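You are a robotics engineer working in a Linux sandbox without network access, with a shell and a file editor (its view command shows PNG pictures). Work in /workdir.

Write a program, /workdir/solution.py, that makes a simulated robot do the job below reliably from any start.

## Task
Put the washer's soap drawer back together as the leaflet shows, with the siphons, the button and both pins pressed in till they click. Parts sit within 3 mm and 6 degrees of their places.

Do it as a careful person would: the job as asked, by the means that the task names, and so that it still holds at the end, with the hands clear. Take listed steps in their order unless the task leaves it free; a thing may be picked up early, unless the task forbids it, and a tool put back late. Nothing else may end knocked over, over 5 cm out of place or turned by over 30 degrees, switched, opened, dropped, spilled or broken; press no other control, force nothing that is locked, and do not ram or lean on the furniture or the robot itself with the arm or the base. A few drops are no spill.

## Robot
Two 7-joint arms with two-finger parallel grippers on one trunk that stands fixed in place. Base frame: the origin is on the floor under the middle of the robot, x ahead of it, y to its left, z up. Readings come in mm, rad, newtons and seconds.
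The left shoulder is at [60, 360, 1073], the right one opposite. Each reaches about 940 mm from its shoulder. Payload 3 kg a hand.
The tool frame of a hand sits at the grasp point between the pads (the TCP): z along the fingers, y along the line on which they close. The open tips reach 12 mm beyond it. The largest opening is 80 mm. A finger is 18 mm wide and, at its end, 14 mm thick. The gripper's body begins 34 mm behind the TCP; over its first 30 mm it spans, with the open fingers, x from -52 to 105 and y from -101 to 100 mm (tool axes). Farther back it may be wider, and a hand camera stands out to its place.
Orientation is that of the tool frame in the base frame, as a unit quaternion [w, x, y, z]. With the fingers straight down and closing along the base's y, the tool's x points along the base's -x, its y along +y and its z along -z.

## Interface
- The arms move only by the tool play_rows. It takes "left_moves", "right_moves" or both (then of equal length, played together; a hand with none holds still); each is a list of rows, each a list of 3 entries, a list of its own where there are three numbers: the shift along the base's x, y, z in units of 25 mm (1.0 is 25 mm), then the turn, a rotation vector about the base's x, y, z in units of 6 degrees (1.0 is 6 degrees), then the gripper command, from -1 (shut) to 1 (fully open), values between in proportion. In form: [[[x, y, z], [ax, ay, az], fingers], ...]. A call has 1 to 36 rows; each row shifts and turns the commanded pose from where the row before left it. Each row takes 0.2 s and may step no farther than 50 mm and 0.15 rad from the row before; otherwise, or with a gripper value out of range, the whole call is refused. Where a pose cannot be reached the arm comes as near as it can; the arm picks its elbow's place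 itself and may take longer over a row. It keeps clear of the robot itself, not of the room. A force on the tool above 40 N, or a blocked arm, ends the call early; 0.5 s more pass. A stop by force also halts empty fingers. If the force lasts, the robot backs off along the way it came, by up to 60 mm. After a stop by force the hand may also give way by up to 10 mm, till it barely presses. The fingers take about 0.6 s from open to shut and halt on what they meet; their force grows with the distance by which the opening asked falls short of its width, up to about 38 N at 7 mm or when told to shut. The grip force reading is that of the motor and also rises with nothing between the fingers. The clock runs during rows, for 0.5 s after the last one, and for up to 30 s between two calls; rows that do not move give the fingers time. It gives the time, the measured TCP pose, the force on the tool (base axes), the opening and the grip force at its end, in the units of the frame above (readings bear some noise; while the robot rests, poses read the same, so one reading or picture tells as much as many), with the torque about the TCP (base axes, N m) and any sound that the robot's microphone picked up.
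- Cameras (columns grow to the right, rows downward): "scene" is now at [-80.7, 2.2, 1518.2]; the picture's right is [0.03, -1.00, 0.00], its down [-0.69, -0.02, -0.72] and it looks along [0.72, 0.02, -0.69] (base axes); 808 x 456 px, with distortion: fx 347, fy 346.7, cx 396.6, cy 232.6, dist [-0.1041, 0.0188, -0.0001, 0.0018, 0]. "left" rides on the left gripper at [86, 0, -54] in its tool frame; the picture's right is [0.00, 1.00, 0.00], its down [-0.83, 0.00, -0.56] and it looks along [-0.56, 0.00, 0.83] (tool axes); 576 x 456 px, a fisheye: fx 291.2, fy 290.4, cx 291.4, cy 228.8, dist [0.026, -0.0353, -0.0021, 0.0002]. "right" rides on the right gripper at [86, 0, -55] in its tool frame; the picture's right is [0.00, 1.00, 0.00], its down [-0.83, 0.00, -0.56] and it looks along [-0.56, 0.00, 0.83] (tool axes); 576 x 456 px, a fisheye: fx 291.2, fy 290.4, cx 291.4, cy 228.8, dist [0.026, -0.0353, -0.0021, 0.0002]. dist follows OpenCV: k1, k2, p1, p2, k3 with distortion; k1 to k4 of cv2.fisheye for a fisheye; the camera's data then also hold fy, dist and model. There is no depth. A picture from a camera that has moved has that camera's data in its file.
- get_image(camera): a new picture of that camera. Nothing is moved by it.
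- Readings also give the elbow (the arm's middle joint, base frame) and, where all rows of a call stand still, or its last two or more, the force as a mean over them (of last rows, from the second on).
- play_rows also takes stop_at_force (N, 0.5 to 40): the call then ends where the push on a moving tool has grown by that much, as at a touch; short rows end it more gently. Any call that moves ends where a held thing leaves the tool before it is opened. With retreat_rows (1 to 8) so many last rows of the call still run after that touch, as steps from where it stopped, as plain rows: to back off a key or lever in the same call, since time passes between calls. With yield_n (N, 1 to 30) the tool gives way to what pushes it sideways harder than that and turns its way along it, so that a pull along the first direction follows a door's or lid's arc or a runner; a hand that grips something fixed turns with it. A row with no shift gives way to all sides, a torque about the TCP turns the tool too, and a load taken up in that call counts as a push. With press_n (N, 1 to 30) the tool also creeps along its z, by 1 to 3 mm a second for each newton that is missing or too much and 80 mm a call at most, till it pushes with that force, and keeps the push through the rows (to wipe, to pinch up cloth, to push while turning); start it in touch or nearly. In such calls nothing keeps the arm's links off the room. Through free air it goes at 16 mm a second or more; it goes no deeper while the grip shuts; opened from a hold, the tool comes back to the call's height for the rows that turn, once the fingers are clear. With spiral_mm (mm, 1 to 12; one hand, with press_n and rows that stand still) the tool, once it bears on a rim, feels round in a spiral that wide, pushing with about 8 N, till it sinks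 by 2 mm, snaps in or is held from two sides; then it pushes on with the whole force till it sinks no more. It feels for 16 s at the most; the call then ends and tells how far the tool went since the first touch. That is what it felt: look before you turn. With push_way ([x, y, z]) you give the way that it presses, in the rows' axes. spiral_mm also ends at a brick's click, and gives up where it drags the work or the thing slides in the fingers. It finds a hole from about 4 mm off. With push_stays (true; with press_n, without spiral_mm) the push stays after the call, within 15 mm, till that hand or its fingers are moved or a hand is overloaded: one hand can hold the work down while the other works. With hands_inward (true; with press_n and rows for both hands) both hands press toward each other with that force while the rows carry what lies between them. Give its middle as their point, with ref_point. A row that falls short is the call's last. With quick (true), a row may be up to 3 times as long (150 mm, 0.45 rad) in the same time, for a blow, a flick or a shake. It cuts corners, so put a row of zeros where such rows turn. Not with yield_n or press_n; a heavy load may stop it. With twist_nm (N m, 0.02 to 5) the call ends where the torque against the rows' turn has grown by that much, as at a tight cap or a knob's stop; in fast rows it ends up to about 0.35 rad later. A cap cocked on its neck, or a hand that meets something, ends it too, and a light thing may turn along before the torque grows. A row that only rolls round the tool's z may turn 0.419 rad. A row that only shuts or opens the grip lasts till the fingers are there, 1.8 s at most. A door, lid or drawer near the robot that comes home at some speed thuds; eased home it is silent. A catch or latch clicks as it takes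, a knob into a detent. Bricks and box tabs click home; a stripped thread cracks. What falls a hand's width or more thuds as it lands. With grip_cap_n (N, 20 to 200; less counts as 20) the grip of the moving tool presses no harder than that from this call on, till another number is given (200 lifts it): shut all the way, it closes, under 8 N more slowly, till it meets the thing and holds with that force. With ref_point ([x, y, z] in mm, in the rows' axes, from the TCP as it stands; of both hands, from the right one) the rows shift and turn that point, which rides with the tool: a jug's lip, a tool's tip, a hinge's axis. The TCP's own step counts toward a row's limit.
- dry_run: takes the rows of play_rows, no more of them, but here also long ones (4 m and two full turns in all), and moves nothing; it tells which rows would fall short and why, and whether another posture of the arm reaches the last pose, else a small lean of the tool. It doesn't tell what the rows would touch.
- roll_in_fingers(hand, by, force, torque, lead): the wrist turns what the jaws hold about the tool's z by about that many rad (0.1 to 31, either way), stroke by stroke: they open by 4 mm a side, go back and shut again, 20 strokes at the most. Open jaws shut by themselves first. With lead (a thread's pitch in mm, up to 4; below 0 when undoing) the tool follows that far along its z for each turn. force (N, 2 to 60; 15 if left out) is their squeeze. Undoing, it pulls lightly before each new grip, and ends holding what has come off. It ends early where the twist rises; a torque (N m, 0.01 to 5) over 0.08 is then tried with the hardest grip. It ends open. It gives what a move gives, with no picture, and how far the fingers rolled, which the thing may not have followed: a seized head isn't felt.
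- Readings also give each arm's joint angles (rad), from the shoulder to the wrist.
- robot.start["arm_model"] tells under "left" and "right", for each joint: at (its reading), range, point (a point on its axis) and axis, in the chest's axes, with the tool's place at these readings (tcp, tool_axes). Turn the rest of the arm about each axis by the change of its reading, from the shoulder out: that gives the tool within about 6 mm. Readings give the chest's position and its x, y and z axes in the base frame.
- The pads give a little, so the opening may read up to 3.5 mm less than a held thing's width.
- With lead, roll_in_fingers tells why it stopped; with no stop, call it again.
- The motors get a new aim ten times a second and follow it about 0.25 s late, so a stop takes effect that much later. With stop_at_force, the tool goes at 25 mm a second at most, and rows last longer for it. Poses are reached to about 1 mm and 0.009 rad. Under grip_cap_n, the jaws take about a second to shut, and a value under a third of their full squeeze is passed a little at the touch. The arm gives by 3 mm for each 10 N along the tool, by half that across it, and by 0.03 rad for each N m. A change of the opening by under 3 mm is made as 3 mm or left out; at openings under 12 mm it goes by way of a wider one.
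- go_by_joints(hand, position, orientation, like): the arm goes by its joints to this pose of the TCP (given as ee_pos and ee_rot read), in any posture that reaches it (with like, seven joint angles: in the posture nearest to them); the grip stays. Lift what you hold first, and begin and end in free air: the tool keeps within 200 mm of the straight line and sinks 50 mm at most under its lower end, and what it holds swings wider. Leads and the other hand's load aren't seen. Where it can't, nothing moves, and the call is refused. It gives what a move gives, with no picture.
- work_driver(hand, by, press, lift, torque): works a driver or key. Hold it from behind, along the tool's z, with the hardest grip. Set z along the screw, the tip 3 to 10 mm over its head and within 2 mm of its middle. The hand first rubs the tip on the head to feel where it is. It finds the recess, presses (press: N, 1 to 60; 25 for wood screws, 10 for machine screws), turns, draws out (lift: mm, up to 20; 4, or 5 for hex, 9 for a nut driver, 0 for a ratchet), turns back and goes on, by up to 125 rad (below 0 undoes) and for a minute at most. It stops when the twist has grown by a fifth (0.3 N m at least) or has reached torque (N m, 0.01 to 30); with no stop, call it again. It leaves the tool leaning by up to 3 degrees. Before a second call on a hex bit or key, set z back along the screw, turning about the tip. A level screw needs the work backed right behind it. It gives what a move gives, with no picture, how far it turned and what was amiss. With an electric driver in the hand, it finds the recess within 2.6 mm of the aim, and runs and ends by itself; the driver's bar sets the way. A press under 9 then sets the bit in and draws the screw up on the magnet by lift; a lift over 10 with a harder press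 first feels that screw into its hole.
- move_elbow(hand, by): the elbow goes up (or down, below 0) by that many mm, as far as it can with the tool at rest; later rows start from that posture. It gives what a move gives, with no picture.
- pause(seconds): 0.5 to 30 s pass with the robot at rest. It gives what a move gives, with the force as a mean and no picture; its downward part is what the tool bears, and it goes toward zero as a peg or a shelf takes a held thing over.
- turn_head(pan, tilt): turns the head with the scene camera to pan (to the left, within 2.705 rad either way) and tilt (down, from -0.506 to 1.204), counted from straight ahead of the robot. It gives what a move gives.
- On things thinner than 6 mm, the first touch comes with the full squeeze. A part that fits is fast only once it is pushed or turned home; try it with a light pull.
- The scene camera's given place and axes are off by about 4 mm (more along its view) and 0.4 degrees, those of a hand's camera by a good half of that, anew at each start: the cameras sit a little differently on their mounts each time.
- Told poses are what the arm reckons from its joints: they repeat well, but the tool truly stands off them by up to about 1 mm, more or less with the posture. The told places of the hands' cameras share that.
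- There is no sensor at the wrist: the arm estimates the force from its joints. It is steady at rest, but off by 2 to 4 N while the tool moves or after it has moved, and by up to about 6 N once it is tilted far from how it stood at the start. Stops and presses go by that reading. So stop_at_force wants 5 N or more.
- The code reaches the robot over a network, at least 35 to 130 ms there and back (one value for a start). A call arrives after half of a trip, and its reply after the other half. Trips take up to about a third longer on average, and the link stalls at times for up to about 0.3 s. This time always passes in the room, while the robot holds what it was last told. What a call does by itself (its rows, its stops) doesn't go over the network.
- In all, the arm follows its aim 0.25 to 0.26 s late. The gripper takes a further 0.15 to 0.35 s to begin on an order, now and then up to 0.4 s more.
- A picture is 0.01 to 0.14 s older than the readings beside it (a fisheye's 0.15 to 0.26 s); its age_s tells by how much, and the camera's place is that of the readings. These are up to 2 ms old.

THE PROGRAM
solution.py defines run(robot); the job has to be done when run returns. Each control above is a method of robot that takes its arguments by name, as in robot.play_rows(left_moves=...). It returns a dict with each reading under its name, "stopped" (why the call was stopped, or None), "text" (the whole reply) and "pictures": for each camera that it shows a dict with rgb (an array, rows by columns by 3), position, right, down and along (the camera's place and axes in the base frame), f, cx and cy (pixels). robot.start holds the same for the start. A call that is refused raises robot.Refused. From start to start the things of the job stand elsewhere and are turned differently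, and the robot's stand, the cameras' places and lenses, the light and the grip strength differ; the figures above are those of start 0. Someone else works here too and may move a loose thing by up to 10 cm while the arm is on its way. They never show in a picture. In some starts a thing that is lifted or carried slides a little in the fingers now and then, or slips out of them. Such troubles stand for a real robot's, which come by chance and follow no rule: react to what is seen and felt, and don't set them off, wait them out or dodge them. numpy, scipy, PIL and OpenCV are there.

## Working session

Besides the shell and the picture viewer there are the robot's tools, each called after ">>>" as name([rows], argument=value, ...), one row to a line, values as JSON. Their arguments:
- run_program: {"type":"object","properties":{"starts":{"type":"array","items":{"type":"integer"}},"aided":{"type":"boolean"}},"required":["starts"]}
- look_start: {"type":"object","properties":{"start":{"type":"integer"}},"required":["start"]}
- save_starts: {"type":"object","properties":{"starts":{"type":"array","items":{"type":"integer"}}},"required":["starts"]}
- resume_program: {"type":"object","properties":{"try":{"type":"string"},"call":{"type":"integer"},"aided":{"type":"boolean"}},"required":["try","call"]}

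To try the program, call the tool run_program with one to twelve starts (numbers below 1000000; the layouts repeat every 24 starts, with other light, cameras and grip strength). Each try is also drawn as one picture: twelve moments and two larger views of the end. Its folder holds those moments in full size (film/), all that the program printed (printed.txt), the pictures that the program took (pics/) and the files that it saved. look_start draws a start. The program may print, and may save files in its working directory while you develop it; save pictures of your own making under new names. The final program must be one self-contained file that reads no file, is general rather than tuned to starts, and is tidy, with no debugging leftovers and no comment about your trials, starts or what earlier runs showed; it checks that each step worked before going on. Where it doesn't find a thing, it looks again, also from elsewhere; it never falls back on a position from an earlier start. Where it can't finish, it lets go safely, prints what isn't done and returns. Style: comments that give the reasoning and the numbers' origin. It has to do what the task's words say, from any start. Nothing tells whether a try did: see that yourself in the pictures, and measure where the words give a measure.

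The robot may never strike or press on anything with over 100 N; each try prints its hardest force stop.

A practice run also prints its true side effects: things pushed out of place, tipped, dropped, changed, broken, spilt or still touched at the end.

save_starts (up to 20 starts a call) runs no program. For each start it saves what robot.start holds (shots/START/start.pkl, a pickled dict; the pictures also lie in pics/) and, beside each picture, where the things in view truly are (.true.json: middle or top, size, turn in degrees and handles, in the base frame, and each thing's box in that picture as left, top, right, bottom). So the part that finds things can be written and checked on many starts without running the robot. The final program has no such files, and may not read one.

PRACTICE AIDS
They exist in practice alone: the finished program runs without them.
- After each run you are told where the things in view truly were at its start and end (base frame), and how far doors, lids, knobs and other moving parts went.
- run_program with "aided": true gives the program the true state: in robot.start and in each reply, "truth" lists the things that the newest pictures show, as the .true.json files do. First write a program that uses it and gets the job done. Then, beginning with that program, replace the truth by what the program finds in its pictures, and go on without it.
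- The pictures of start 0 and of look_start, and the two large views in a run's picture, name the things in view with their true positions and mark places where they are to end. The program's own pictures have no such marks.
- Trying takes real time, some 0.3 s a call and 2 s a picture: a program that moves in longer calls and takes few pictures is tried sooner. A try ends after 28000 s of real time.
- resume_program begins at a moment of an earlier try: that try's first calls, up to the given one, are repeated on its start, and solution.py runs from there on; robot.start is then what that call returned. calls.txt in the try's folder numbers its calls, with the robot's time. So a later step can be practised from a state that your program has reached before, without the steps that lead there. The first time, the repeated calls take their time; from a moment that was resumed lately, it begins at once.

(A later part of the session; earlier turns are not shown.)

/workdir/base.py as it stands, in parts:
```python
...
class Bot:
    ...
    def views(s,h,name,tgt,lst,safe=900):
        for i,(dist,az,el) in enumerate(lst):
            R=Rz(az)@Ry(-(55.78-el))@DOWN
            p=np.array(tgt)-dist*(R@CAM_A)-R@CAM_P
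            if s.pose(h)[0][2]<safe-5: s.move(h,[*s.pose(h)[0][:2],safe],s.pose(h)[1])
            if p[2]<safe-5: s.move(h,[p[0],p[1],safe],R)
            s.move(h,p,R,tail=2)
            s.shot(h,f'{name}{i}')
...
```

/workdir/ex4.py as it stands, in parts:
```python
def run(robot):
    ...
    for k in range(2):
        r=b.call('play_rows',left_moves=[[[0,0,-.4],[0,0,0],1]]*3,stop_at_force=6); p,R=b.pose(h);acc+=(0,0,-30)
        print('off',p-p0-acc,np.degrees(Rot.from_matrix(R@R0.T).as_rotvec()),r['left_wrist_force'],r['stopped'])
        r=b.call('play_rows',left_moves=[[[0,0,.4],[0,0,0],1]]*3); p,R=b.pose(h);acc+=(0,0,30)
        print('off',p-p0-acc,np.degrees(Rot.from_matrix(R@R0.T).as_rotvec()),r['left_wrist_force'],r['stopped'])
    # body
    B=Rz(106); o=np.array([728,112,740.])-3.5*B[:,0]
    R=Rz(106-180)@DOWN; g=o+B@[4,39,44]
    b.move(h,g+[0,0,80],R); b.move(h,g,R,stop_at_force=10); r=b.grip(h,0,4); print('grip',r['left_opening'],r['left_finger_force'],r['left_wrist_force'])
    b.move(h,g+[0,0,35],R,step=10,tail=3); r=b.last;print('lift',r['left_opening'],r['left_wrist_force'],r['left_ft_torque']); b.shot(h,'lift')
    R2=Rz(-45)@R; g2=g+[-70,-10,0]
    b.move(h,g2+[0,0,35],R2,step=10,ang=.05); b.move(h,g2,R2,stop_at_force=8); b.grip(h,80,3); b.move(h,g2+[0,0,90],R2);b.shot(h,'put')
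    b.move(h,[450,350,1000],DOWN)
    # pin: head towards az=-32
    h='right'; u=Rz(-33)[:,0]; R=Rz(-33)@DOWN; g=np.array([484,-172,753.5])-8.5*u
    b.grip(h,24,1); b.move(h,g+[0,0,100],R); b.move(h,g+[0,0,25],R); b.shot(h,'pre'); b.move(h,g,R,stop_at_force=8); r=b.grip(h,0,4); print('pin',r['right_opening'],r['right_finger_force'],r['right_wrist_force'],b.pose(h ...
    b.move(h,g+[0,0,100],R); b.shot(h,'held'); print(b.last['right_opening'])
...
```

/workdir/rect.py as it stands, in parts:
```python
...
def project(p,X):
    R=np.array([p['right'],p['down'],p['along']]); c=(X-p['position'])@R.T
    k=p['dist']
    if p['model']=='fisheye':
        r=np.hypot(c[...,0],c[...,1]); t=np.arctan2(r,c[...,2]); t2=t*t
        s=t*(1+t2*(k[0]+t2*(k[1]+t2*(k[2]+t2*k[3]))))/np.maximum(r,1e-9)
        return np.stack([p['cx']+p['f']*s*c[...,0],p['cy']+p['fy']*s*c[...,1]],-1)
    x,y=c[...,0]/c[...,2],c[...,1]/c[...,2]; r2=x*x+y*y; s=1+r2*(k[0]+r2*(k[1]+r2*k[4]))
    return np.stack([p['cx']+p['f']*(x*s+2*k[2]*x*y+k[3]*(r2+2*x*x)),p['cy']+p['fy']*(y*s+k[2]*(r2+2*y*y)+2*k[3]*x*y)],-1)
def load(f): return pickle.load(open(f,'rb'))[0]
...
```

```bash
cd /workdir; mkdir -p src; cat > src/a_math.py <<'E'
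import itertools

import cv2
import numpy as np
from scipy.spatial.transform import Rotation

# ------------------------------------------------------------------ geometry
# Lengths are mm, angles degrees unless said otherwise. A pose is a 4 x 4 matrix.

X, Y, Z = np.eye(3)


def unit(v):
    return v / np.maximum(np.linalg.norm(v, axis=-1, keepdims=True), 1e-9)


def dot(a, b):
    return (a * b).sum(-1)


def shift(x=0., y=0., z=0.):
    T = np.eye(4)
    T[:3, 3] = x, y, z
    return T


def turn(axis, degrees):
    T = np.eye(4)
    T[:3, :3] = Rotation.from_rotvec(np.radians(degrees) * np.asarray(axis)).as_matrix()
    return T


def nudge(d):
    """The pose made of a shift d[:3] and a rotation vector d[3:] in degrees."""
    return shift(*d[:3]) @ turn(np.asarray(d[3:6]), 1.)


def offset(T):
    """The inverse of nudge."""
    return np.r_[T[:3, 3], np.degrees(Rotation.from_matrix(T[:3, :3]).as_rotvec())]


def inverse(T):
    return np.linalg.inv(T)


def apply(T, points):
    return np.asarray(points, float) @ T[:3, :3].T + T[:3, 3]


def heading(v):
    return np.degrees(np.arctan2(v[1], v[0]))


def angle(a, b):
    return np.degrees(np.arccos(np.clip(dot(unit(a), unit(b)), -1, 1)))


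def apart(A, B):
    return np.linalg.norm(A[:3, 3] - B[:3, 3])


E
cat > src/b_shapes.py <<'E'
# -------------------------------------------------------------------- shapes
# All sizes were measured in close pictures of the parts. Each shape has its origin in the
# middle of its underside and z up, as it stands in the finished drawer.

def corners(box, radius=0.):
    """The corners of a box (x0, x1, y0, y1, z0, z1), rounded off with this radius."""
    b = np.reshape(box, (3, 2)).astype(float)
    points = np.array(list(itertools.product(*(b + [radius, -radius]))))
    if not radius:
        return points
    ways = unit(np.array([w for w in itertools.product((0., 1.), repeat=3) if any(w)]))
    return np.vstack([p + radius * ways * np.sign(p - b.mean(1)) for p in points])


def circle(x, y, z, radius, n=24):
    a = np.arange(n) * 2 * np.pi / n
    return np.c_[x + radius * np.cos(a), y + radius * np.sin(a), np.full(n, float(z))]


def turned(*profile):
    """A convex turned piece from (radius, height) pairs."""
    return np.vstack([circle(0, 0, z, r) for r, z in profile])


def outline(z, *points):
    return np.array([(x, y, z) for x, y in points], float)


def window(x0, x1, y0, y1, z):
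    return outline(z, (x0, y0), (x0, y1), (x1, y1), (x1, y0))


def hole(x, y, z, radius):
    return circle(x, y, z, radius, 16)[::-1]


class Shape:
    """boxes: what it hides and what a hand would hit. pieces: convex point sets that give its
    silhouette. rims: closed edges on top faces, with the face on their left."""

    def __init__(self, colour, boxes, pieces=None, rims=()):
        self.colour = colour
        self.boxes = np.array(boxes, float).reshape(-1, 3, 2)
        self.pieces = [corners(b) for b in boxes] if pieces is None else pieces
        self.rims = rims
        self.points = np.vstack([corners(b) for b in boxes])
        self.middle = (self.points.min(0) + self.points.max(0)) / 2
        self.radius = np.linalg.norm(self.points - self.middle, axis=1).max()


def plate_shape(colour, shoulder, tab, top):
    return Shape(colour, [(-1.5, 1.5, -37, 37, 0, shoulder), (-1.5, 1.5, -tab, tab, shoulder, top)])


def cup_shape(colour):
    rounded = [np.r_[np.sign(c[:2]) * (27, 21) + c[:2], z]
               for c in circle(0, 0, 0, 4, 16) + 1e-6 for z in (0.5, 43.7)]
    return Shape(colour, [(-31, 31, -25, 25, 0, 44)], [np.array(rounded)])


def peg_shape(colour, shank, length, head, top, taper):
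    """A shank with a tapered tip under a head whose top edge is rounded."""
    return Shape(colour, [(-shank, shank, -shank, shank, 0, length), (-head, head, -head, head, length, top)],
                 [turned((shank - taper / 2, 0), (shank, taper), (shank, length + 2)),
                  turned((head, length), (head, top - 1.5), (head - .5, top - .5), (head - 1.5, top))])


BODY_TOP = 56
BODY = Shape('white', [(-115, 115, -68, 68, 0, BODY_TOP), (115, 122, -20, 20, 0, 50)], [], [
    outline(BODY_TOP, (115, -68), (115, 68), (-115, 68), (-115, 10), (95, 10), (95, -65), (-115, -65), (-115, -68)),
    window(-64, 0, 13, 65, BODY_TOP), window(4, 68, 13, 65, BODY_TOP),
    hole(-98.5, 39, BODY_TOP, 4.6), hole(105, 42, BODY_TOP, 3.7), hole(105, -42, BODY_TOP, 3.7)])
FRONT = Shape('white', [(3, 11, -76, 76, 0, 70), (-25, 3, -54, 54, 56, 60), (11, 25, -46, 46, 22, 40),
                        (-5, 3, -28, 28, 0, 56)],
              [corners((3, 11, -76, 76, 0, 70), 2.5), corners((-25, 3, -54, 54, 56, 60))],
              [hole(-15.5, 42, 60, 4), hole(-15.5, -42, 60, 4)])
COVER = Shape('teal', [(-86, 86, 20, 27, 0, 3), (-86, 86, -27, -20, 0, 3), (66, 86, -27, 27, 0, 3),
                       (-86, -66, -27, 27, 0, 3), (-6, 6, -20, 20, 0, 18)], None,
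              [hole(78, 0, 3, 3.7), hole(-78, 0, 3, 3.7)])
SHAPES = {
    'body': BODY, 'front': FRONT, 'cover': COVER,
    'divider': plate_shape('green', 53, 23, 65),
    'gate': plate_shape('blue', 48, 15, 66),
    'strainer': plate_shape('grey', 50, 13, 64),
    'bleach cup': cup_shape('yellow'), 'softener cup': cup_shape('pink'),
    'bleach siphon': peg_shape('yellow', 9.2, 42, 11.5, 54, 1),
    'softener siphon': peg_shape('pink', 9.2, 42, 11.5, 54, 1),
    'button': peg_shape('red', 4, 16, 11, 29, 3),
    'pin 1': peg_shape('black', 3, 20, 8, 33, 3), 'pin 2': peg_shape('black', 3, 20, 8, 33, 3),
    'draining block': Shape('wood', [(-75, 75, -45, 45, 0, 22)]),
    'pin holder': Shape('wood', [(-22, 22, -68, 68, 0, 24)]),
}


def hand_boxes(opening):
    """The gripper in its tool frame: fingers, body, the box on its back, camera, wrist."""
    g = opening / 2
    boxes = [(-9, 9, g, g + 15, -7, 12), (-10, 10, g + 6, g + 22, -20, -7), (-11, 11, g, g + 27, -34, -20)]
    boxes += [(x0, x1, -y1, -y0, z0, z1) for x0, x1, y0, y1, z0, z1 in boxes]
    return np.array(boxes + [(-23, 23, -101, 101, -50, -34), (-32, 32, -104, 104, -110, -50),
                             (-52, -23, -21, 21, -92, -48), (72, 106, -13, 13, -78, -45),
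                             (23, 72, -6, 6, -100, -68), (-55, 55, -55, 55, -250, -100)], float).reshape(-1, 3, 2)


E
cat > src/c_view.py <<'E'
# ------------------------------------------------------------------ pictures

def ramp(v, zero, one):
    return np.clip((v - zero) / (one - zero), 0, 1)


class View:
    """One picture with its camera. tint is the camera's colour of a neutral thing, as
    (log R/G, log B/G); mount is how the camera truly sits against its told pose."""

    def __init__(self, picture, tint, mount=None, tool=None, opening=80.):
        self.picture, self.tint, self.tool, self.opening = picture, tint, tool, opening
        axes = np.array([picture[k] for k in ('right', 'down', 'along')], float).T
        self.told = shift(*picture['position'])
        self.told[:3, :3] = Rotation.from_matrix(axes).as_matrix()
        self.pose = self.told if mount is None else self.told @ mount
        self.rgb = cv2.GaussianBlur(np.asarray(picture['rgb'], np.float32), (0, 0), .6)
        self.size = np.array(self.rgb.shape[1::-1])
        self.maps = {}

    @property
    def eye(self):
        return self.pose[:3, 3]

    def project(self, points, pose=None):
        pose = self.pose if pose is None else pose
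        c = (points - pose[:3, 3]) @ pose[:3, :3]
        p, k = self.picture, self.picture['dist']
        if p['model'] == 'fisheye':
            r = np.hypot(c[..., 0], c[..., 1])
            t = np.minimum(np.arctan2(r, c[..., 2]), 1.45)
            s = t * np.polyval([k[3], k[2], k[1], k[0], 1], t * t) / np.maximum(r, 1e-9)
            x, y = s * c[..., 0], s * c[..., 1]
        else:
            x, y = np.moveaxis(np.clip(c[..., :2] / np.maximum(c[..., 2:], 1e-3), -1.8, 1.8), -1, 0)
            r2 = x * x + y * y
            s = np.polyval([k[4], k[1], k[0], 1], r2)
            x, y = (x * s + 2 * k[2] * x * y + k[3] * (r2 + 2 * x * x),
                    y * s + 2 * k[3] * x * y + k[2] * (r2 + 2 * y * y))
        return np.stack([p['cx'] + p['f'] * x, p['cy'] + p['fy'] * y], -1)

    def on_level(self, pixels, z):
        """Where the rays of these pixels meet the level z."""
        p = self.picture
        K = np.array([[p['f'], 0, p['cx']], [0, p['fy'], p['cy']], [0, 0, 1.]])
        undistort = cv2.fisheye.undistortPoints if p['model'] == 'fisheye' else cv2.undistortPoints
        flat = undistort(np.reshape(pixels, (-1, 1, 2)).astype(float), K, np.array(p['dist'], float))[:, 0]
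        rays = np.c_[flat, np.ones(len(flat))] @ self.pose[:3, :3].T
        return self.eye + rays * ((z - self.eye[2]) / np.minimum(rays[:, 2], -1e-3))[:, None]

    def inside(self, pixels, border=6):
        """True for pixels in the frame and, for a fisheye, in its lit circle (1.02 f wide)."""
        p = self.picture
        ok = ((pixels > border) & (pixels < self.size - border)).all(-1)
        if p['model'] == 'fisheye':
            ok &= np.hypot(pixels[..., 0] - p['cx'], pixels[..., 1] - p['cy']) < 1.02 * p['f'] - border
        return ok

    def sample(self, image, pixels):
        u = pixels.astype(np.float32)
        return cv2.remap(image, u[..., 0], u[..., 1], cv2.INTER_LINEAR, borderMode=cv2.BORDER_REPLICATE)

    def tones(self):
        """Log brightness over the bench's, and the tint-free chroma log R/G and log B/G."""
        if 'tones' not in self.maps:
            log = np.log(self.rgb + 4)
            a, b = log[..., 0] - log[..., 1] - self.tint[0], log[..., 2] - log[..., 1] - self.tint[1]
            light = log.mean(-1)
            bench = np.hypot(a - BENCH_CHROMA[0], b - BENCH_CHROMA[1]) < .06
            level = np.median(light[bench]) if bench.mean() > .03 else np.median(light) - .3
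            self.maps['tones'] = light - level, a, b
        return self.maps['tones']

    def colour(self, name):
        """How much each pixel looks like this colour, 0 to 1. The limits lie between the
        chromas measured on the parts, in sun and shade, and that of the bench."""
        if name not in self.maps:
            light, a, b = self.tones()
            neutral = ramp(np.hypot(a, b), .17, .08)
            self.maps[name] = {
                'white': lambda: ramp(light, -.6, 1.2),
                'pale': lambda: neutral * ramp(light, .1, .35),
                'grey': lambda: neutral * ramp(light, .5, .3),
                'black': lambda: ramp(light - .9 * (np.minimum(a, .2) + np.minimum(-b, .25)) * -1, -.15, -.55),
                'yellow': lambda: ramp(b, -.36, -.55) * ramp(a, -.15, -.05) * ramp(a + .25 * b, .14, .06),
                'pink': lambda: ramp(a + 1.2 * b, .08, .25) * ramp(b - .18 * a, -.12, -.04) * ramp(a, .05, .14),
                'red': lambda: ramp(a, .35, .6) * ramp(b - .18 * a, -.04, -.12) * ramp(b, -.5, -.35),
                'teal': lambda: ramp(a, -.1, -.3) * ramp(np.abs(b) + .25 * a, .06, 0),
                'blue': lambda: ramp(b - a, .12, .35) * ramp(b + .25 * a, .02, .08),
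                'green': lambda: ramp(a, -.03, -.18) * ramp(b, -.12, -.28),
                'wood': lambda: ramp(b, -.17, -.23) * ramp(b, -.6, -.45) * ramp(a, .03, .08) * ramp(light, -.05, .2),
            }[name]().astype(np.float32)
        return self.maps[name]


BENCH_CHROMA = np.array([.14, -.18])


def hidden(eye, points, T, boxes, grow=0.):
    """True for points that the boxes at the pose T hide from the eye."""
    back = inverse(T)
    start = apply(back, eye)
    way = apply(back, points) - start
    way[np.abs(way) < 1e-9] = 1e-9
    t = (boxes + [-grow, grow] - start[:, None])[None] / way[:, None, :, None]
    near, far = t.min(-1).max(-1), t.max(-1).min(-1)
    return ((near < far) & (near < 1) & (far > 0)).any(1)


def along_loop(loop, step):
    """Points at even steps along a closed polygon, each with its direction. The first 0.6 mm
    of a side after a sharp corner are left out, since blur rounds the corner."""
    sides = np.roll(loop, -1, 0) - loop
    lengths = np.linalg.norm(sides, axis=1)
    ways, ends = unit(sides), np.cumsum(lengths)
    s = np.arange(step / 2, ends[-1], step)
    i = np.searchsorted(ends, s)
    left, gone = ends[i] - s, s - ends[i] + lengths[i]
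    sharp = dot(ways, np.roll(ways, 1, 0)) < .5
    keep = ~(sharp[i] & (gone < .6) | np.roll(sharp, -1)[i] & (left < .6))
    return (loop[i] + gone[:, None] * ways[i])[keep], ways[i][keep]


def edge_points(shape, eye, step):
    """Points on the shape's visible edges, in its own frame, and for each a direction that
    leads out of the shape, square to the edge and to the line of sight."""
    loops, walls = [], []
    for piece in shape.pieces:
        rays = unit(piece - eye)
        ahead = unit(rays.mean(0))
        u = unit(np.cross(ahead, np.eye(3)[np.argmin(np.abs(ahead))]))
        flat = rays @ np.array([u, np.cross(ahead, u)]).T / np.maximum(rays @ ahead, .02)[:, None]
        order = cv2.convexHull(flat.astype(np.float32), returnPoints=False)[:, 0]
        loops.append(piece[order])
        walls.append(unit(np.cross(np.roll(rays[order], -1, 0), rays[order])))
    points, outward = [], []
    for i, loop in enumerate(loops):
        p, way = along_loop(loop, step)
        out = unit(np.cross(way, p - eye))
        probe = p + .8 * out - eye
        free = np.ones(len(p), bool)
        for j, wall in enumerate(walls):
            if j != i:
                free &= (probe @ wall.T).max(1) > 0
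        points.append(p[free])
        outward.append(out[free])
    for rim in shape.rims:
        p, way = along_loop(rim, min(step, np.linalg.norm(np.ptp(rim, axis=0)) / 5))
        free = (eye[2] > p[:, 2] + 10) & ~hidden(eye, p + .3 * Z, np.eye(4), shape.boxes)
        points.append(p[free])
        outward.append(unit(np.cross(p - eye, way))[free])
    return np.vstack(points), np.vstack(outward)


def find_edges(view, colour, pixels, normals, reach):
    """For each pixel the signed distance along its normal to the best colour step within
    reach that has the colour on its inner side, and how clear that step is (0 for none)."""
    s = np.arange(-np.ceil(reach) - 3, np.ceil(reach) + 3.1, .5)
    across = normals[:, ::-1] * [1, -1]
    lines = [pixels[:, None] + s[:, None] * normals[:, None] + t * across[:, None] for t in (-1, 0, 1)]
    rgb = sum(view.sample(view.rgb, u) for u in lines) / 3
    like = sum(view.sample(view.colour(colour), u) for u in lines) / 3
    n = len(s)
    at = lambda a, k: a[:, 6 + k:n - 6 + k]
    slope = [np.linalg.norm(at(rgb, k + 1) - at(rgb, k - 1), axis=-1) for k in (-1, 0, 1)]
    contrast = np.maximum(at(like, -3), at(like, -5)) - (at(like, 3) + at(like, 5)) / 2
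    if colour == 'white':
        contrast = 6 * (at(like, -2) - at(like, 2))
    peak = (slope[1] >= slope[0]) & (slope[1] > slope[2])
    clear = peak * ramp(contrast, .1, .5) * ramp(slope[1], 3, 12)
    best = np.argmax(clear * np.minimum(slope[1], 40) ** .5 * np.exp(-(s[6:-6] / reach) ** 2), 1)
    lo, mid, hi = (g[np.arange(len(best)), best] for g in slope)
    fine = np.clip(.25 * (hi - lo) / np.maximum(2 * mid - lo - hi, 1e-6), -.25, .25)
    return s[6:-6][best] + fine, clear[np.arange(len(best)), best]


def visible_edges(view, shape, T, others):
    """Edge points of a shape at T that neither the hand nor the others (boxes, pose) hide:
    the points (own frame), their pixels, their normals in the picture and pixels per mm."""
    eye = apply(inverse(T), view.eye)
    step = np.clip(np.linalg.norm(eye - shape.middle) / 90, 1, 3) * (1.5 if shape.radius > 80 else 1)
    points, outward = edge_points(shape, eye, step)
    world = apply(T, points)
    pixels = view.project(world)
    ok = view.inside(pixels)
    if view.tool is not None:
        ok &= ~hidden(view.eye, world, view.tool, hand_boxes(view.opening)[:8], 1.5)
    for boxes, pose in others:
        ok[ok] = ~hidden(view.eye, world[ok], pose, boxes, 1.)
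    points, outward, pixels = points[ok], outward[ok], pixels[ok]
    way = view.project(apply(T, points + .2 * unit(np.cross(outward, points - eye)))) - pixels
    normals = unit(way[:, ::-1] * [1, -1])
    scale = dot(view.project(apply(T, points + .2 * outward)) - pixels, normals) / .2
    return points, pixels, normals * np.sign(scale)[:, None], np.abs(scale)


class Fit:
    """pose: the result; share: the part of the visible edge that was found where it should
    be; count: how many edge points were visible; sigma: the uncertainty left, as in free."""

    def __init__(self, pose, share, count, sigma, mount):
        self.pose, self.share, self.count, self.sigma, self.mount = pose, share, count, sigma, mount


ON_BENCH = (30, 30, 0, 0, 0, 30)


def fit(views, shape, T, others=(), free=ON_BENCH, frame=None, reach=6., mount_free=(0,) * 6):
    """Move a shape till its edges lie on those in the views. free is how far each of the six
    ways of nudge may be off (0 holds it), in the frame given, by default the base's axes at
    the shape's origin. mount_free does the same for the mount of the one camera used.
    reach is how far off the edges may be at first, in mm."""
    frame = shift(*T[:3, 3]) if frame is None else frame
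    local = inverse(frame) @ T
    prior = np.r_[free, mount_free, .25].astype(float)   # last: blur grows a shape by some 0.25 px
    used = np.flatnonzero(prior)
    x, share, count, sigma = np.zeros(13), 0., 0, prior.copy()
    place = lambda v: frame @ nudge(v[:6]) @ local
    for mm in [reach * .6 ** k for k in range(8) if reach * .6 ** k > 1.] + [1., .7, .5]:
        rows, misses, weights, spreads = [], [], [], []
        for view in views:
            view.pose, rest = view.pose @ nudge(x[6:12]), view.pose
            points, pixels, normals, scale = visible_edges(view, shape, place(x), others)
            view.pose = rest
            if len(points) < 4:
                continue
            px = np.clip(mm * np.median(scale), 1.5, 25)
            miss, clear = find_edges(view, shape.colour, pixels, normals, 1.3 * px)
            J = np.zeros((len(points), 13))
            J[:, 12] = 1
            for k in used[:-1]:
                v = x + .05 * np.eye(13)[k]
                J[:, k] = dot(view.project(apply(place(v), points), rest @ nudge(v[6:12])) - pixels, normals) / .05
            rows.append(J[:, used])
            misses.append(miss - x[12])
            weights.append(clear)
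            spreads.append(np.full(len(miss), .4 * px))
        if not rows:
            return Fit(T, 0., 0, prior[:6], np.eye(4))
        J, miss, clear, spread = (np.concatenate(a) for a in (rows, misses, weights, spreads))
        move = np.zeros(len(used))
        for _ in range(4):   # Cauchy weights; neighbouring points err alike, hence the 0.3
            w = .3 * clear / (1 + ((miss - J @ move) / spread) ** 2) / spread ** 2
            H = J.T @ (J * w[:, None]) + np.diag(prior[used] ** -2)
            move = np.linalg.solve(H, J.T @ (w * miss) - x[used] / prior[used] ** 2)
        x[used] += move
        sigma[used] = np.sqrt(np.diag(np.linalg.inv(H)))
        share, count = np.mean((clear > .2) & (np.abs(miss - J @ move) < 2 * spread)), len(miss)
    return Fit(place(x), share, count, sigma[:6], nudge(x[6:12]))


E
cat > dev.py <<'E'
import pickle,glob,json,os,sys,time
for f in sorted(glob.glob('/workdir/src/*.py')): exec(compile(open(f).read(),f,'exec'))
np.set_printoptions(precision=2,suppress=True,linewidth=170)
def qpose(p,q):
    T=shift(*p); T[:3,:3]=Rotation.from_quat([*q[1:],q[0]]).as_matrix(); return T
def ldview(f,h,tint=(0.01,0.0),mount=None):
    p,r=pickle.load(open(f,'rb'))
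    return View(p,np.array(tint),mount,qpose(r[h+'_ee_pos'],r[h+'_ee_rot']),r[h+'_opening'])
def draw(view,items,sc=3,others=(),pad=25,label='',crop=True,mount=None):
    im=cv2.resize(np.ascontiguousarray(view.picture['rgb'][:,:,::-1]),None,fx=sc,fy=sc,interpolation=cv2.INTER_CUBIC); allp=[]
    for shape,T in items:
        pts,px,n,s=visible_edges(view,shape,T,others)
        if len(px)<1: continue
        m,c=find_edges(view,shape.colour,px,n,2.); allp.append(px)
        for u,mm,cc in zip(px,m,c):
            cv2.circle(im,tuple(np.round((u+.5)*sc-.5).astype(int)),1,(0,255,0) if cc>.2 and abs(mm)<1.2 else (0,0,255),-1)
    if allp and crop:
        a=np.vstack(allp); lo=np.maximum((a.min(0)-pad)*sc,0).astype(int); hi=((a.max(0)+pad)*sc).astype(int); im=im[lo[1]:hi[1],lo[0]:hi[0]]
    im=im[::-1,::-1].copy(); cv2.putText(im,label,(4,14),0,.5,(0,255,255),1); return im
def tile(ims,cols,out,maxw=1900):
    H=max(i.shape[0] for i in ims); W=max(i.shape[1] for i in ims)
    ims=[cv2.copyMakeBorder(i,0,H-i.shape[0],0,W-i.shape[1],0) for i in ims]
    while len(ims)%cols: ims.append(ims[0]*0)
    o=np.vstack([np.hstack(ims[i:i+cols]) for i in range(0,len(ims),cols)])
    if o.shape[1]>maxw: o=cv2.resize(o,None,fx=maxw/o.shape[1],fy=maxw/o.shape[1],interpolation=cv2.INTER_AREA)
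    cv2.imwrite(out,o)
def at(x,y,yaw,z=740): return shift(x,y,z)@turn(Z,yaw)
E
cat > t1.py <<'E'
from dev import *
D='runs/007_start15/'
V=[ldview(D+f'body{i}.pkl','left') for i in range(4)]+[ldview(D+f'tongue{i}.pkl','left') for i in range(3)]+[ldview(D+f'block{i}.pkl','left') for i in (1,4,5)]
T=at(728,112,106)@shift(-3.5)
for v in V:
    t=time.time();f=fit([v],BODY,T); print(offset(inverse(T)@f.pose),round(f.share,2),f.count,f.sigma,round(time.time()-t,2))
f=fit(V[:7],BODY,T,mount_free=(2,2,2,.3,.3,.3)); print('mount',offset(f.mount),offset(inverse(T)@f.pose),f.share)
for v in V: v.pose=v.told@f.mount
for v in V:
    g=fit([v],BODY,f.pose,reach=2); g6=fit([v],BODY,f.pose,reach=2,free=(5,5,5,2,2,2)); print(offset(inverse(f.pose)@g.pose),round(g.share,2),offset(inverse(f.pose)@g6.pose),round(g6.share,2))
pickle.dump((f.mount,f.pose),open('tmp/m15l.pkl','wb'))
tile([draw(v,[(BODY,f.pose)],2) for v in V[:2]],2,'tmp/a.png')
E
python3 t1.py
```

```text
[ 0.    0.07  0.    0.    0.   -0.1 ] 0.94 487 [0.04 0.07 0.   0.   0.   0.04] 0.07
[ 0.11 -1.75  0.    0.    0.   -0.09] 0.91 540 [0.05 0.06 0.   0.   0.   0.04] 0.06
[-2.47 -2.64  0.    0.    0.   -0.32] 0.82 534 [0.07 0.1  0.   0.   0.   0.05] 0.06
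[-3.08  0.66  0.    0.    0.   -0.14] 0.7 523 [0.06 0.11 0.   0.   0.   0.05] 0.06
[ 2.47 -2.36  0.    0.    0.   -0.39] 0.6 382 [0.11 0.14 0.   0.   0.   0.09] 0.05
[ 2.25 -0.11  0.    0.    0.   -0.14] 0.53 298 [0.13 0.12 0.   0.   0.   0.1 ] 0.05
[ 0.76 -1.94  0.    0.    0.   -0.17] 0.81 392 [0.1  0.12 0.   0.   0.   0.08] 0.05
[ 1.94 -0.41  0.    0.    0.   -0.14] 0.82 82 [0.58 0.49 0.   0.   0.   0.41] 0.04
[-0.39 -1.65  0.    0.    0.   -0.3 ] 0.95 165 [0.2  0.38 0.   0.   0.   0.17] 0.04
[ 1.73 -1.21  0.    0.    0.   -0.36] 0.95 182 [0.28 0.25 0.   0.   0.   0.22] 0.04
mount [-1.21  1.42 -0.16 -0.01  0.05 -0.34] [-1.08 -0.81  0.    0.    0.    0.24] 0.8689632968448164
[ 0.04 -0.51  0.    0.    0.    0.01] 0.95 [ 0.04 -0.51  0.2  -0.01 -0.07  0.01] 0.94
[-0.08  0.15  0.    0.    0.   -0.02] 0.9 [-0.12 -0.01  0.31 -0.24  0.06 -0.02] 0.92
[ 0.19 -0.08  0.    0.    0.   -0.01] 0.92 [ 0.17 -0.19  0.04 -0.09  0.04  0.  ] 0.92
[-0.33  0.23  0.    0.    0.   -0.01] 0.98 [ 0.06  0.23 -0.43  0.05 -0.09  0.01] 0.97
[ 0.31 -0.15  0.    0.    0.   -0.02] 0.8 [ 0.37 -0.08 -0.13  0.08 -0.07 -0.06] 0.82
[ 0.02  0.62  0.    0.    0.   -0.06] 0.73 [ 0.76  0.72 -0.17  0.07 -0.25 -0.1 ] 0.75
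[-0.06 -0.15  0.    0.    0.   -0.05] 0.96 [ 0.36 -0.3   0.22 -0.07 -0.01 -0.02] 0.95
[-0.83  0.35  0.    0.    0.   -0.06] 0.9 [-0.76  0.32 -0.01  0.   -0.02 -0.06] 0.9
[-0.02 -0.25  0.    0.    0.    0.02] 0.97 [ 0.73 -0.93  0.46 -0.02 -0.04 -0.04] 0.97
[-0.21  0.29  0.    0.    0.   -0.02] 0.95 [ 0.64 -0.43  0.46 -0.15  0.01  0.1 ] 0.95
```

```bash
cd /workdir && ls -la . src tmp | head -100 && cat src/a_math.py src/b_shapes.py
```

```text
.:
total 96
drwxr-xr-x  8 agent agent 4096 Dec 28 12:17 .
drwxr-xr-x 22 root  root  4096 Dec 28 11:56 ..
-rw-r--r--  1 agent agent 4614 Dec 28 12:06 base.py
-rw-r--r--  1 agent agent  603 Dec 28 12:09 crop.py
-rw-r--r--  1 agent agent 1735 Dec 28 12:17 dev.py
-rw-r--r--  1 agent agent  395 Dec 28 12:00 ex1.py
-rw-r--r--  1 agent agent 1571 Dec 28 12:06 ex2.py
-rw-r--r--  1 agent agent  510 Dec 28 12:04 ex3.py
-rw-r--r--  1 agent agent 3036 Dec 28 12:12 ex4.py
-rw-r--r--  1 agent agent  718 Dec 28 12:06 kin_test.py
drwxr-xr-x  2 agent agent 4096 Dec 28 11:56 pics
-rw-r--r--  1 agent agent 2070 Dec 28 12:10 rect.py
drwxr-xr-x  8 agent agent 4096 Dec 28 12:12 runs
drwxr-xr-x 26 agent agent 4096 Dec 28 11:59 shots
-rw-r--r--  1 agent agent 7650 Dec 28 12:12 solution.py
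drwxr-xr-x  2 agent agent 4096 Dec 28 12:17 src
drwxr-xr-x  3 agent agent 4096 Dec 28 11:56 start0
-rw-r--r--  1 agent agent  840 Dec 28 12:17 t1.py
drwxr-xr-x  2 agent agent 4096 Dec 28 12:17 tmp
-rw-r--r--  1 agent agent  618 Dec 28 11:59 truths.py
-rw-r--r--  1 agent agent  640 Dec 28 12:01 vw.py

src:
total 36
drwxr-xr-x 2 agent agent  4096 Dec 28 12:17 .
drwxr-xr-x 8 agent agent  4096 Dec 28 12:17 ..
-rw-r--r-- 1 agent agent  1282 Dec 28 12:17 a_math.py
-rw-r--r-- 1 agent agent  4983 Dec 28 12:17 b_shapes.py
-rw-r--r-- 1 agent agent 12963 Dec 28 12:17 c_view.py

tmp:
total 9696
drwxr-xr-x 2 agent agent    4096 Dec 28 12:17 .
drwxr-xr-x 8 agent agent    4096 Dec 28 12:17 ..
-rw-r--r-- 1 agent agent 1095183 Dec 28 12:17 a.png
-rw-r--r-- 1 agent agent 2181337 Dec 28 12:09 b.png
-rw-r--r-- 1 agent agent     440 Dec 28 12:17 m15l.pkl
-rw-r--r-- 1 agent agent 3259892 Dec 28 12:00 sheet0.png
-rw-r--r-- 1 agent agent 3371828 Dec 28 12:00 sheet1.png
import itertools

import cv2
import numpy as np
from scipy.spatial.transform import Rotation

# ------------------------------------------------------------------ geometry
# Lengths are mm, angles degrees unless said otherwise. A pose is a 4 x 4 matrix.

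X, Y, Z = np.eye(3)


def unit(v):
    return v / np.maximum(np.linalg.norm(v, axis=-1, keepdims=True), 1e-9)


def dot(a, b):
    return (a * b).sum(-1)


def shift(x=0., y=0., z=0.):
    T = np.eye(4)
    T[:3, 3] = x, y, z
    return T


def turn(axis, degrees):
    T = np.eye(4)
    T[:3, :3] = Rotation.from_rotvec(np.radians(degrees) * np.asarray(axis)).as_matrix()
    return T


def nudge(d):
    """The pose made of a shift d[:3] and a rotation vector d[3:] in degrees."""
    return shift(*d[:3]) @ turn(np.asarray(d[3:6]), 1.)


def offset(T):
    """The inverse of nudge."""
    return np.r_[T[:3, 3], np.degrees(Rotation.from_matrix(T[:3, :3]).as_rotvec())]


def inverse(T):
    return np.linalg.inv(T)


def apply(T, points):
    return np.asarray(points, float) @ T[:3, :3].T + T[:3, 3]


def heading(v):
    return np.degrees(np.arctan2(v[1], v[0]))


def angle(a, b):
    return np.degrees(np.arccos(np.clip(dot(unit(a), unit(b)), -1, 1)))


def apart(A, B):
    return np.linalg.norm(A[:3, 3] - B[:3, 3])


# -------------------------------------------------------------------- shapes
# All sizes were measured in close pictures of the parts. Each shape has its origin in the
# middle of its underside and z up, as it stands in the finished drawer.

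def corners(box, radius=0.):
    """The corners of a box (x0, x1, y0, y1, z0, z1), rounded off with this radius."""
    b = np.reshape(box, (3, 2)).astype(float)
    points = np.array(list(itertools.product(*(b + [radius, -radius]))))
    if not radius:
        return points
    ways = unit(np.array([w for w in itertools.product((0., 1.), repeat=3) if any(w)]))
    return np.vstack([p + radius * ways * np.sign(p - b.mean(1)) for p in points])


def circle(x, y, z, radius, n=24):
    a = np.arange(n) * 2 * np.pi / n
    return np.c_[x + radius * np.cos(a), y + radius * np.sin(a), np.full(n, float(z))]


def turned(*profile):
    """A convex turned piece from (radius, height) pairs."""
    return np.vstack([circle(0, 0, z, r) for r, z in profile])


def outline(z, *points):
    return np.array([(x, y, z) for x, y in points], float)


def window(x0, x1, y0, y1, z):
    return outline(z, (x0, y0), (x0, y1), (x1, y1), (x1, y0))


def hole(x, y, z, radius):
    return circle(x, y, z, radius, 16)[::-1]


class Shape:
    """boxes: what it hides and what a hand would hit. pieces: convex point sets that give its
    silhouette. rims: closed edges on top faces, with the face on their left."""

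    def __init__(self, colour, boxes, pieces=None, rims=()):
        self.colour = colour
        self.boxes = np.array(boxes, float).reshape(-1, 3, 2)
        self.pieces = [corners(b) for b in boxes] if pieces is None else pieces
        self.rims = rims
        self.points = np.vstack([corners(b) for b in boxes])
        self.middle = (self.points.min(0) + self.points.max(0)) / 2
        self.radius = np.linalg.norm(self.points - self.middle, axis=1).max()


def plate_shape(colour, shoulder, tab, top):
    return Shape(colour, [(-1.5, 1.5, -37, 37, 0, shoulder), (-1.5, 1.5, -tab, tab, shoulder, top)])


def cup_shape(colour):
    rounded = [np.r_[np.sign(c[:2]) * (27, 21) + c[:2], z]
               for c in circle(0, 0, 0, 4, 16) + 1e-6 for z in (0.5, 43.7)]
    return Shape(colour, [(-31, 31, -25, 25, 0, 44)], [np.array(rounded)])


def peg_shape(colour, shank, length, head, top, taper):
    """A shank with a tapered tip under a head whose top edge is rounded."""
    return Shape(colour, [(-shank, shank, -shank, shank, 0, length), (-head, head, -head, head, length, top)],
                 [turned((shank - taper / 2, 0), (shank, taper), (shank, length + 2)),
                  turned((head, length), (head, top - 1.5), (head - .5, top - .5), (head - 1.5, top))])


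BODY_TOP = 56
BODY = Shape('white', [(-115, 115, -68, 68, 0, BODY_TOP), (115, 122, -20, 20, 0, 50)], [], [
    outline(BODY_TOP, (115, -68), (115, 68), (-115, 68), (-115, 10), (95, 10), (95, -65), (-115, -65), (-115, -68)),
    window(-64, 0, 13, 65, BODY_TOP), window(4, 68, 13, 65, BODY_TOP),
    hole(-98.5, 39, BODY_TOP, 4.6), hole(105, 42, BODY_TOP, 3.7), hole(105, -42, BODY_TOP, 3.7)])
FRONT = Shape('white', [(3, 11, -76, 76, 0, 70), (-25, 3, -54, 54, 56, 60), (11, 25, -46, 46, 22, 40),
                        (-5, 3, -28, 28, 0, 56)],
              [corners((3, 11, -76, 76, 0, 70), 2.5), corners((-25, 3, -54, 54, 56, 60))],
              [hole(-15.5, 42, 60, 4), hole(-15.5, -42, 60, 4)])
COVER = Shape('teal', [(-86, 86, 20, 27, 0, 3), (-86, 86, -27, -20, 0, 3), (66, 86, -27, 27, 0, 3),
                       (-86, -66, -27, 27, 0, 3), (-6, 6, -20, 20, 0, 18)], None,
              [hole(78, 0, 3, 3.7), hole(-78, 0, 3, 3.7)])
SHAPES = {
    'body': BODY, 'front': FRONT, 'cover': COVER,
    'divider': plate_shape('green', 53, 23, 65),
    'gate': plate_shape('blue', 48, 15, 66),
    'strainer': plate_shape('grey', 50, 13, 64),
    'bleach cup': cup_shape('yellow'), 'softener cup': cup_shape('pink'),
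    'bleach siphon': peg_shape('yellow', 9.2, 42, 11.5, 54, 1),
    'softener siphon': peg_shape('pink', 9.2, 42, 11.5, 54, 1),
    'button': peg_shape('red', 4, 16, 11, 29, 3),
    'pin 1': peg_shape('black', 3, 20, 8, 33, 3), 'pin 2': peg_shape('black', 3, 20, 8, 33, 3),
    'draining block': Shape('wood', [(-75, 75, -45, 45, 0, 22)]),
    'pin holder': Shape('wood', [(-22, 22, -68, 68, 0, 24)]),
}


def hand_boxes(opening):
    """The gripper in its tool frame: fingers, body, the box on its back, camera, wrist."""
    g = opening / 2
    boxes = [(-9, 9, g, g + 15, -7, 12), (-10, 10, g + 6, g + 22, -20, -7), (-11, 11, g, g + 27, -34, -20)]
    boxes += [(x0, x1, -y1, -y0, z0, z1) for x0, x1, y0, y1, z0, z1 in boxes]
    return np.array(boxes + [(-23, 23, -101, 101, -50, -34), (-32, 32, -104, 104, -110, -50),
                             (-52, -23, -21, 21, -92, -48), (72, 106, -13, 13, -78, -45),
                             (23, 72, -6, 6, -100, -68), (-55, 55, -55, 55, -250, -100)], float).reshape(-1, 3, 2)
```

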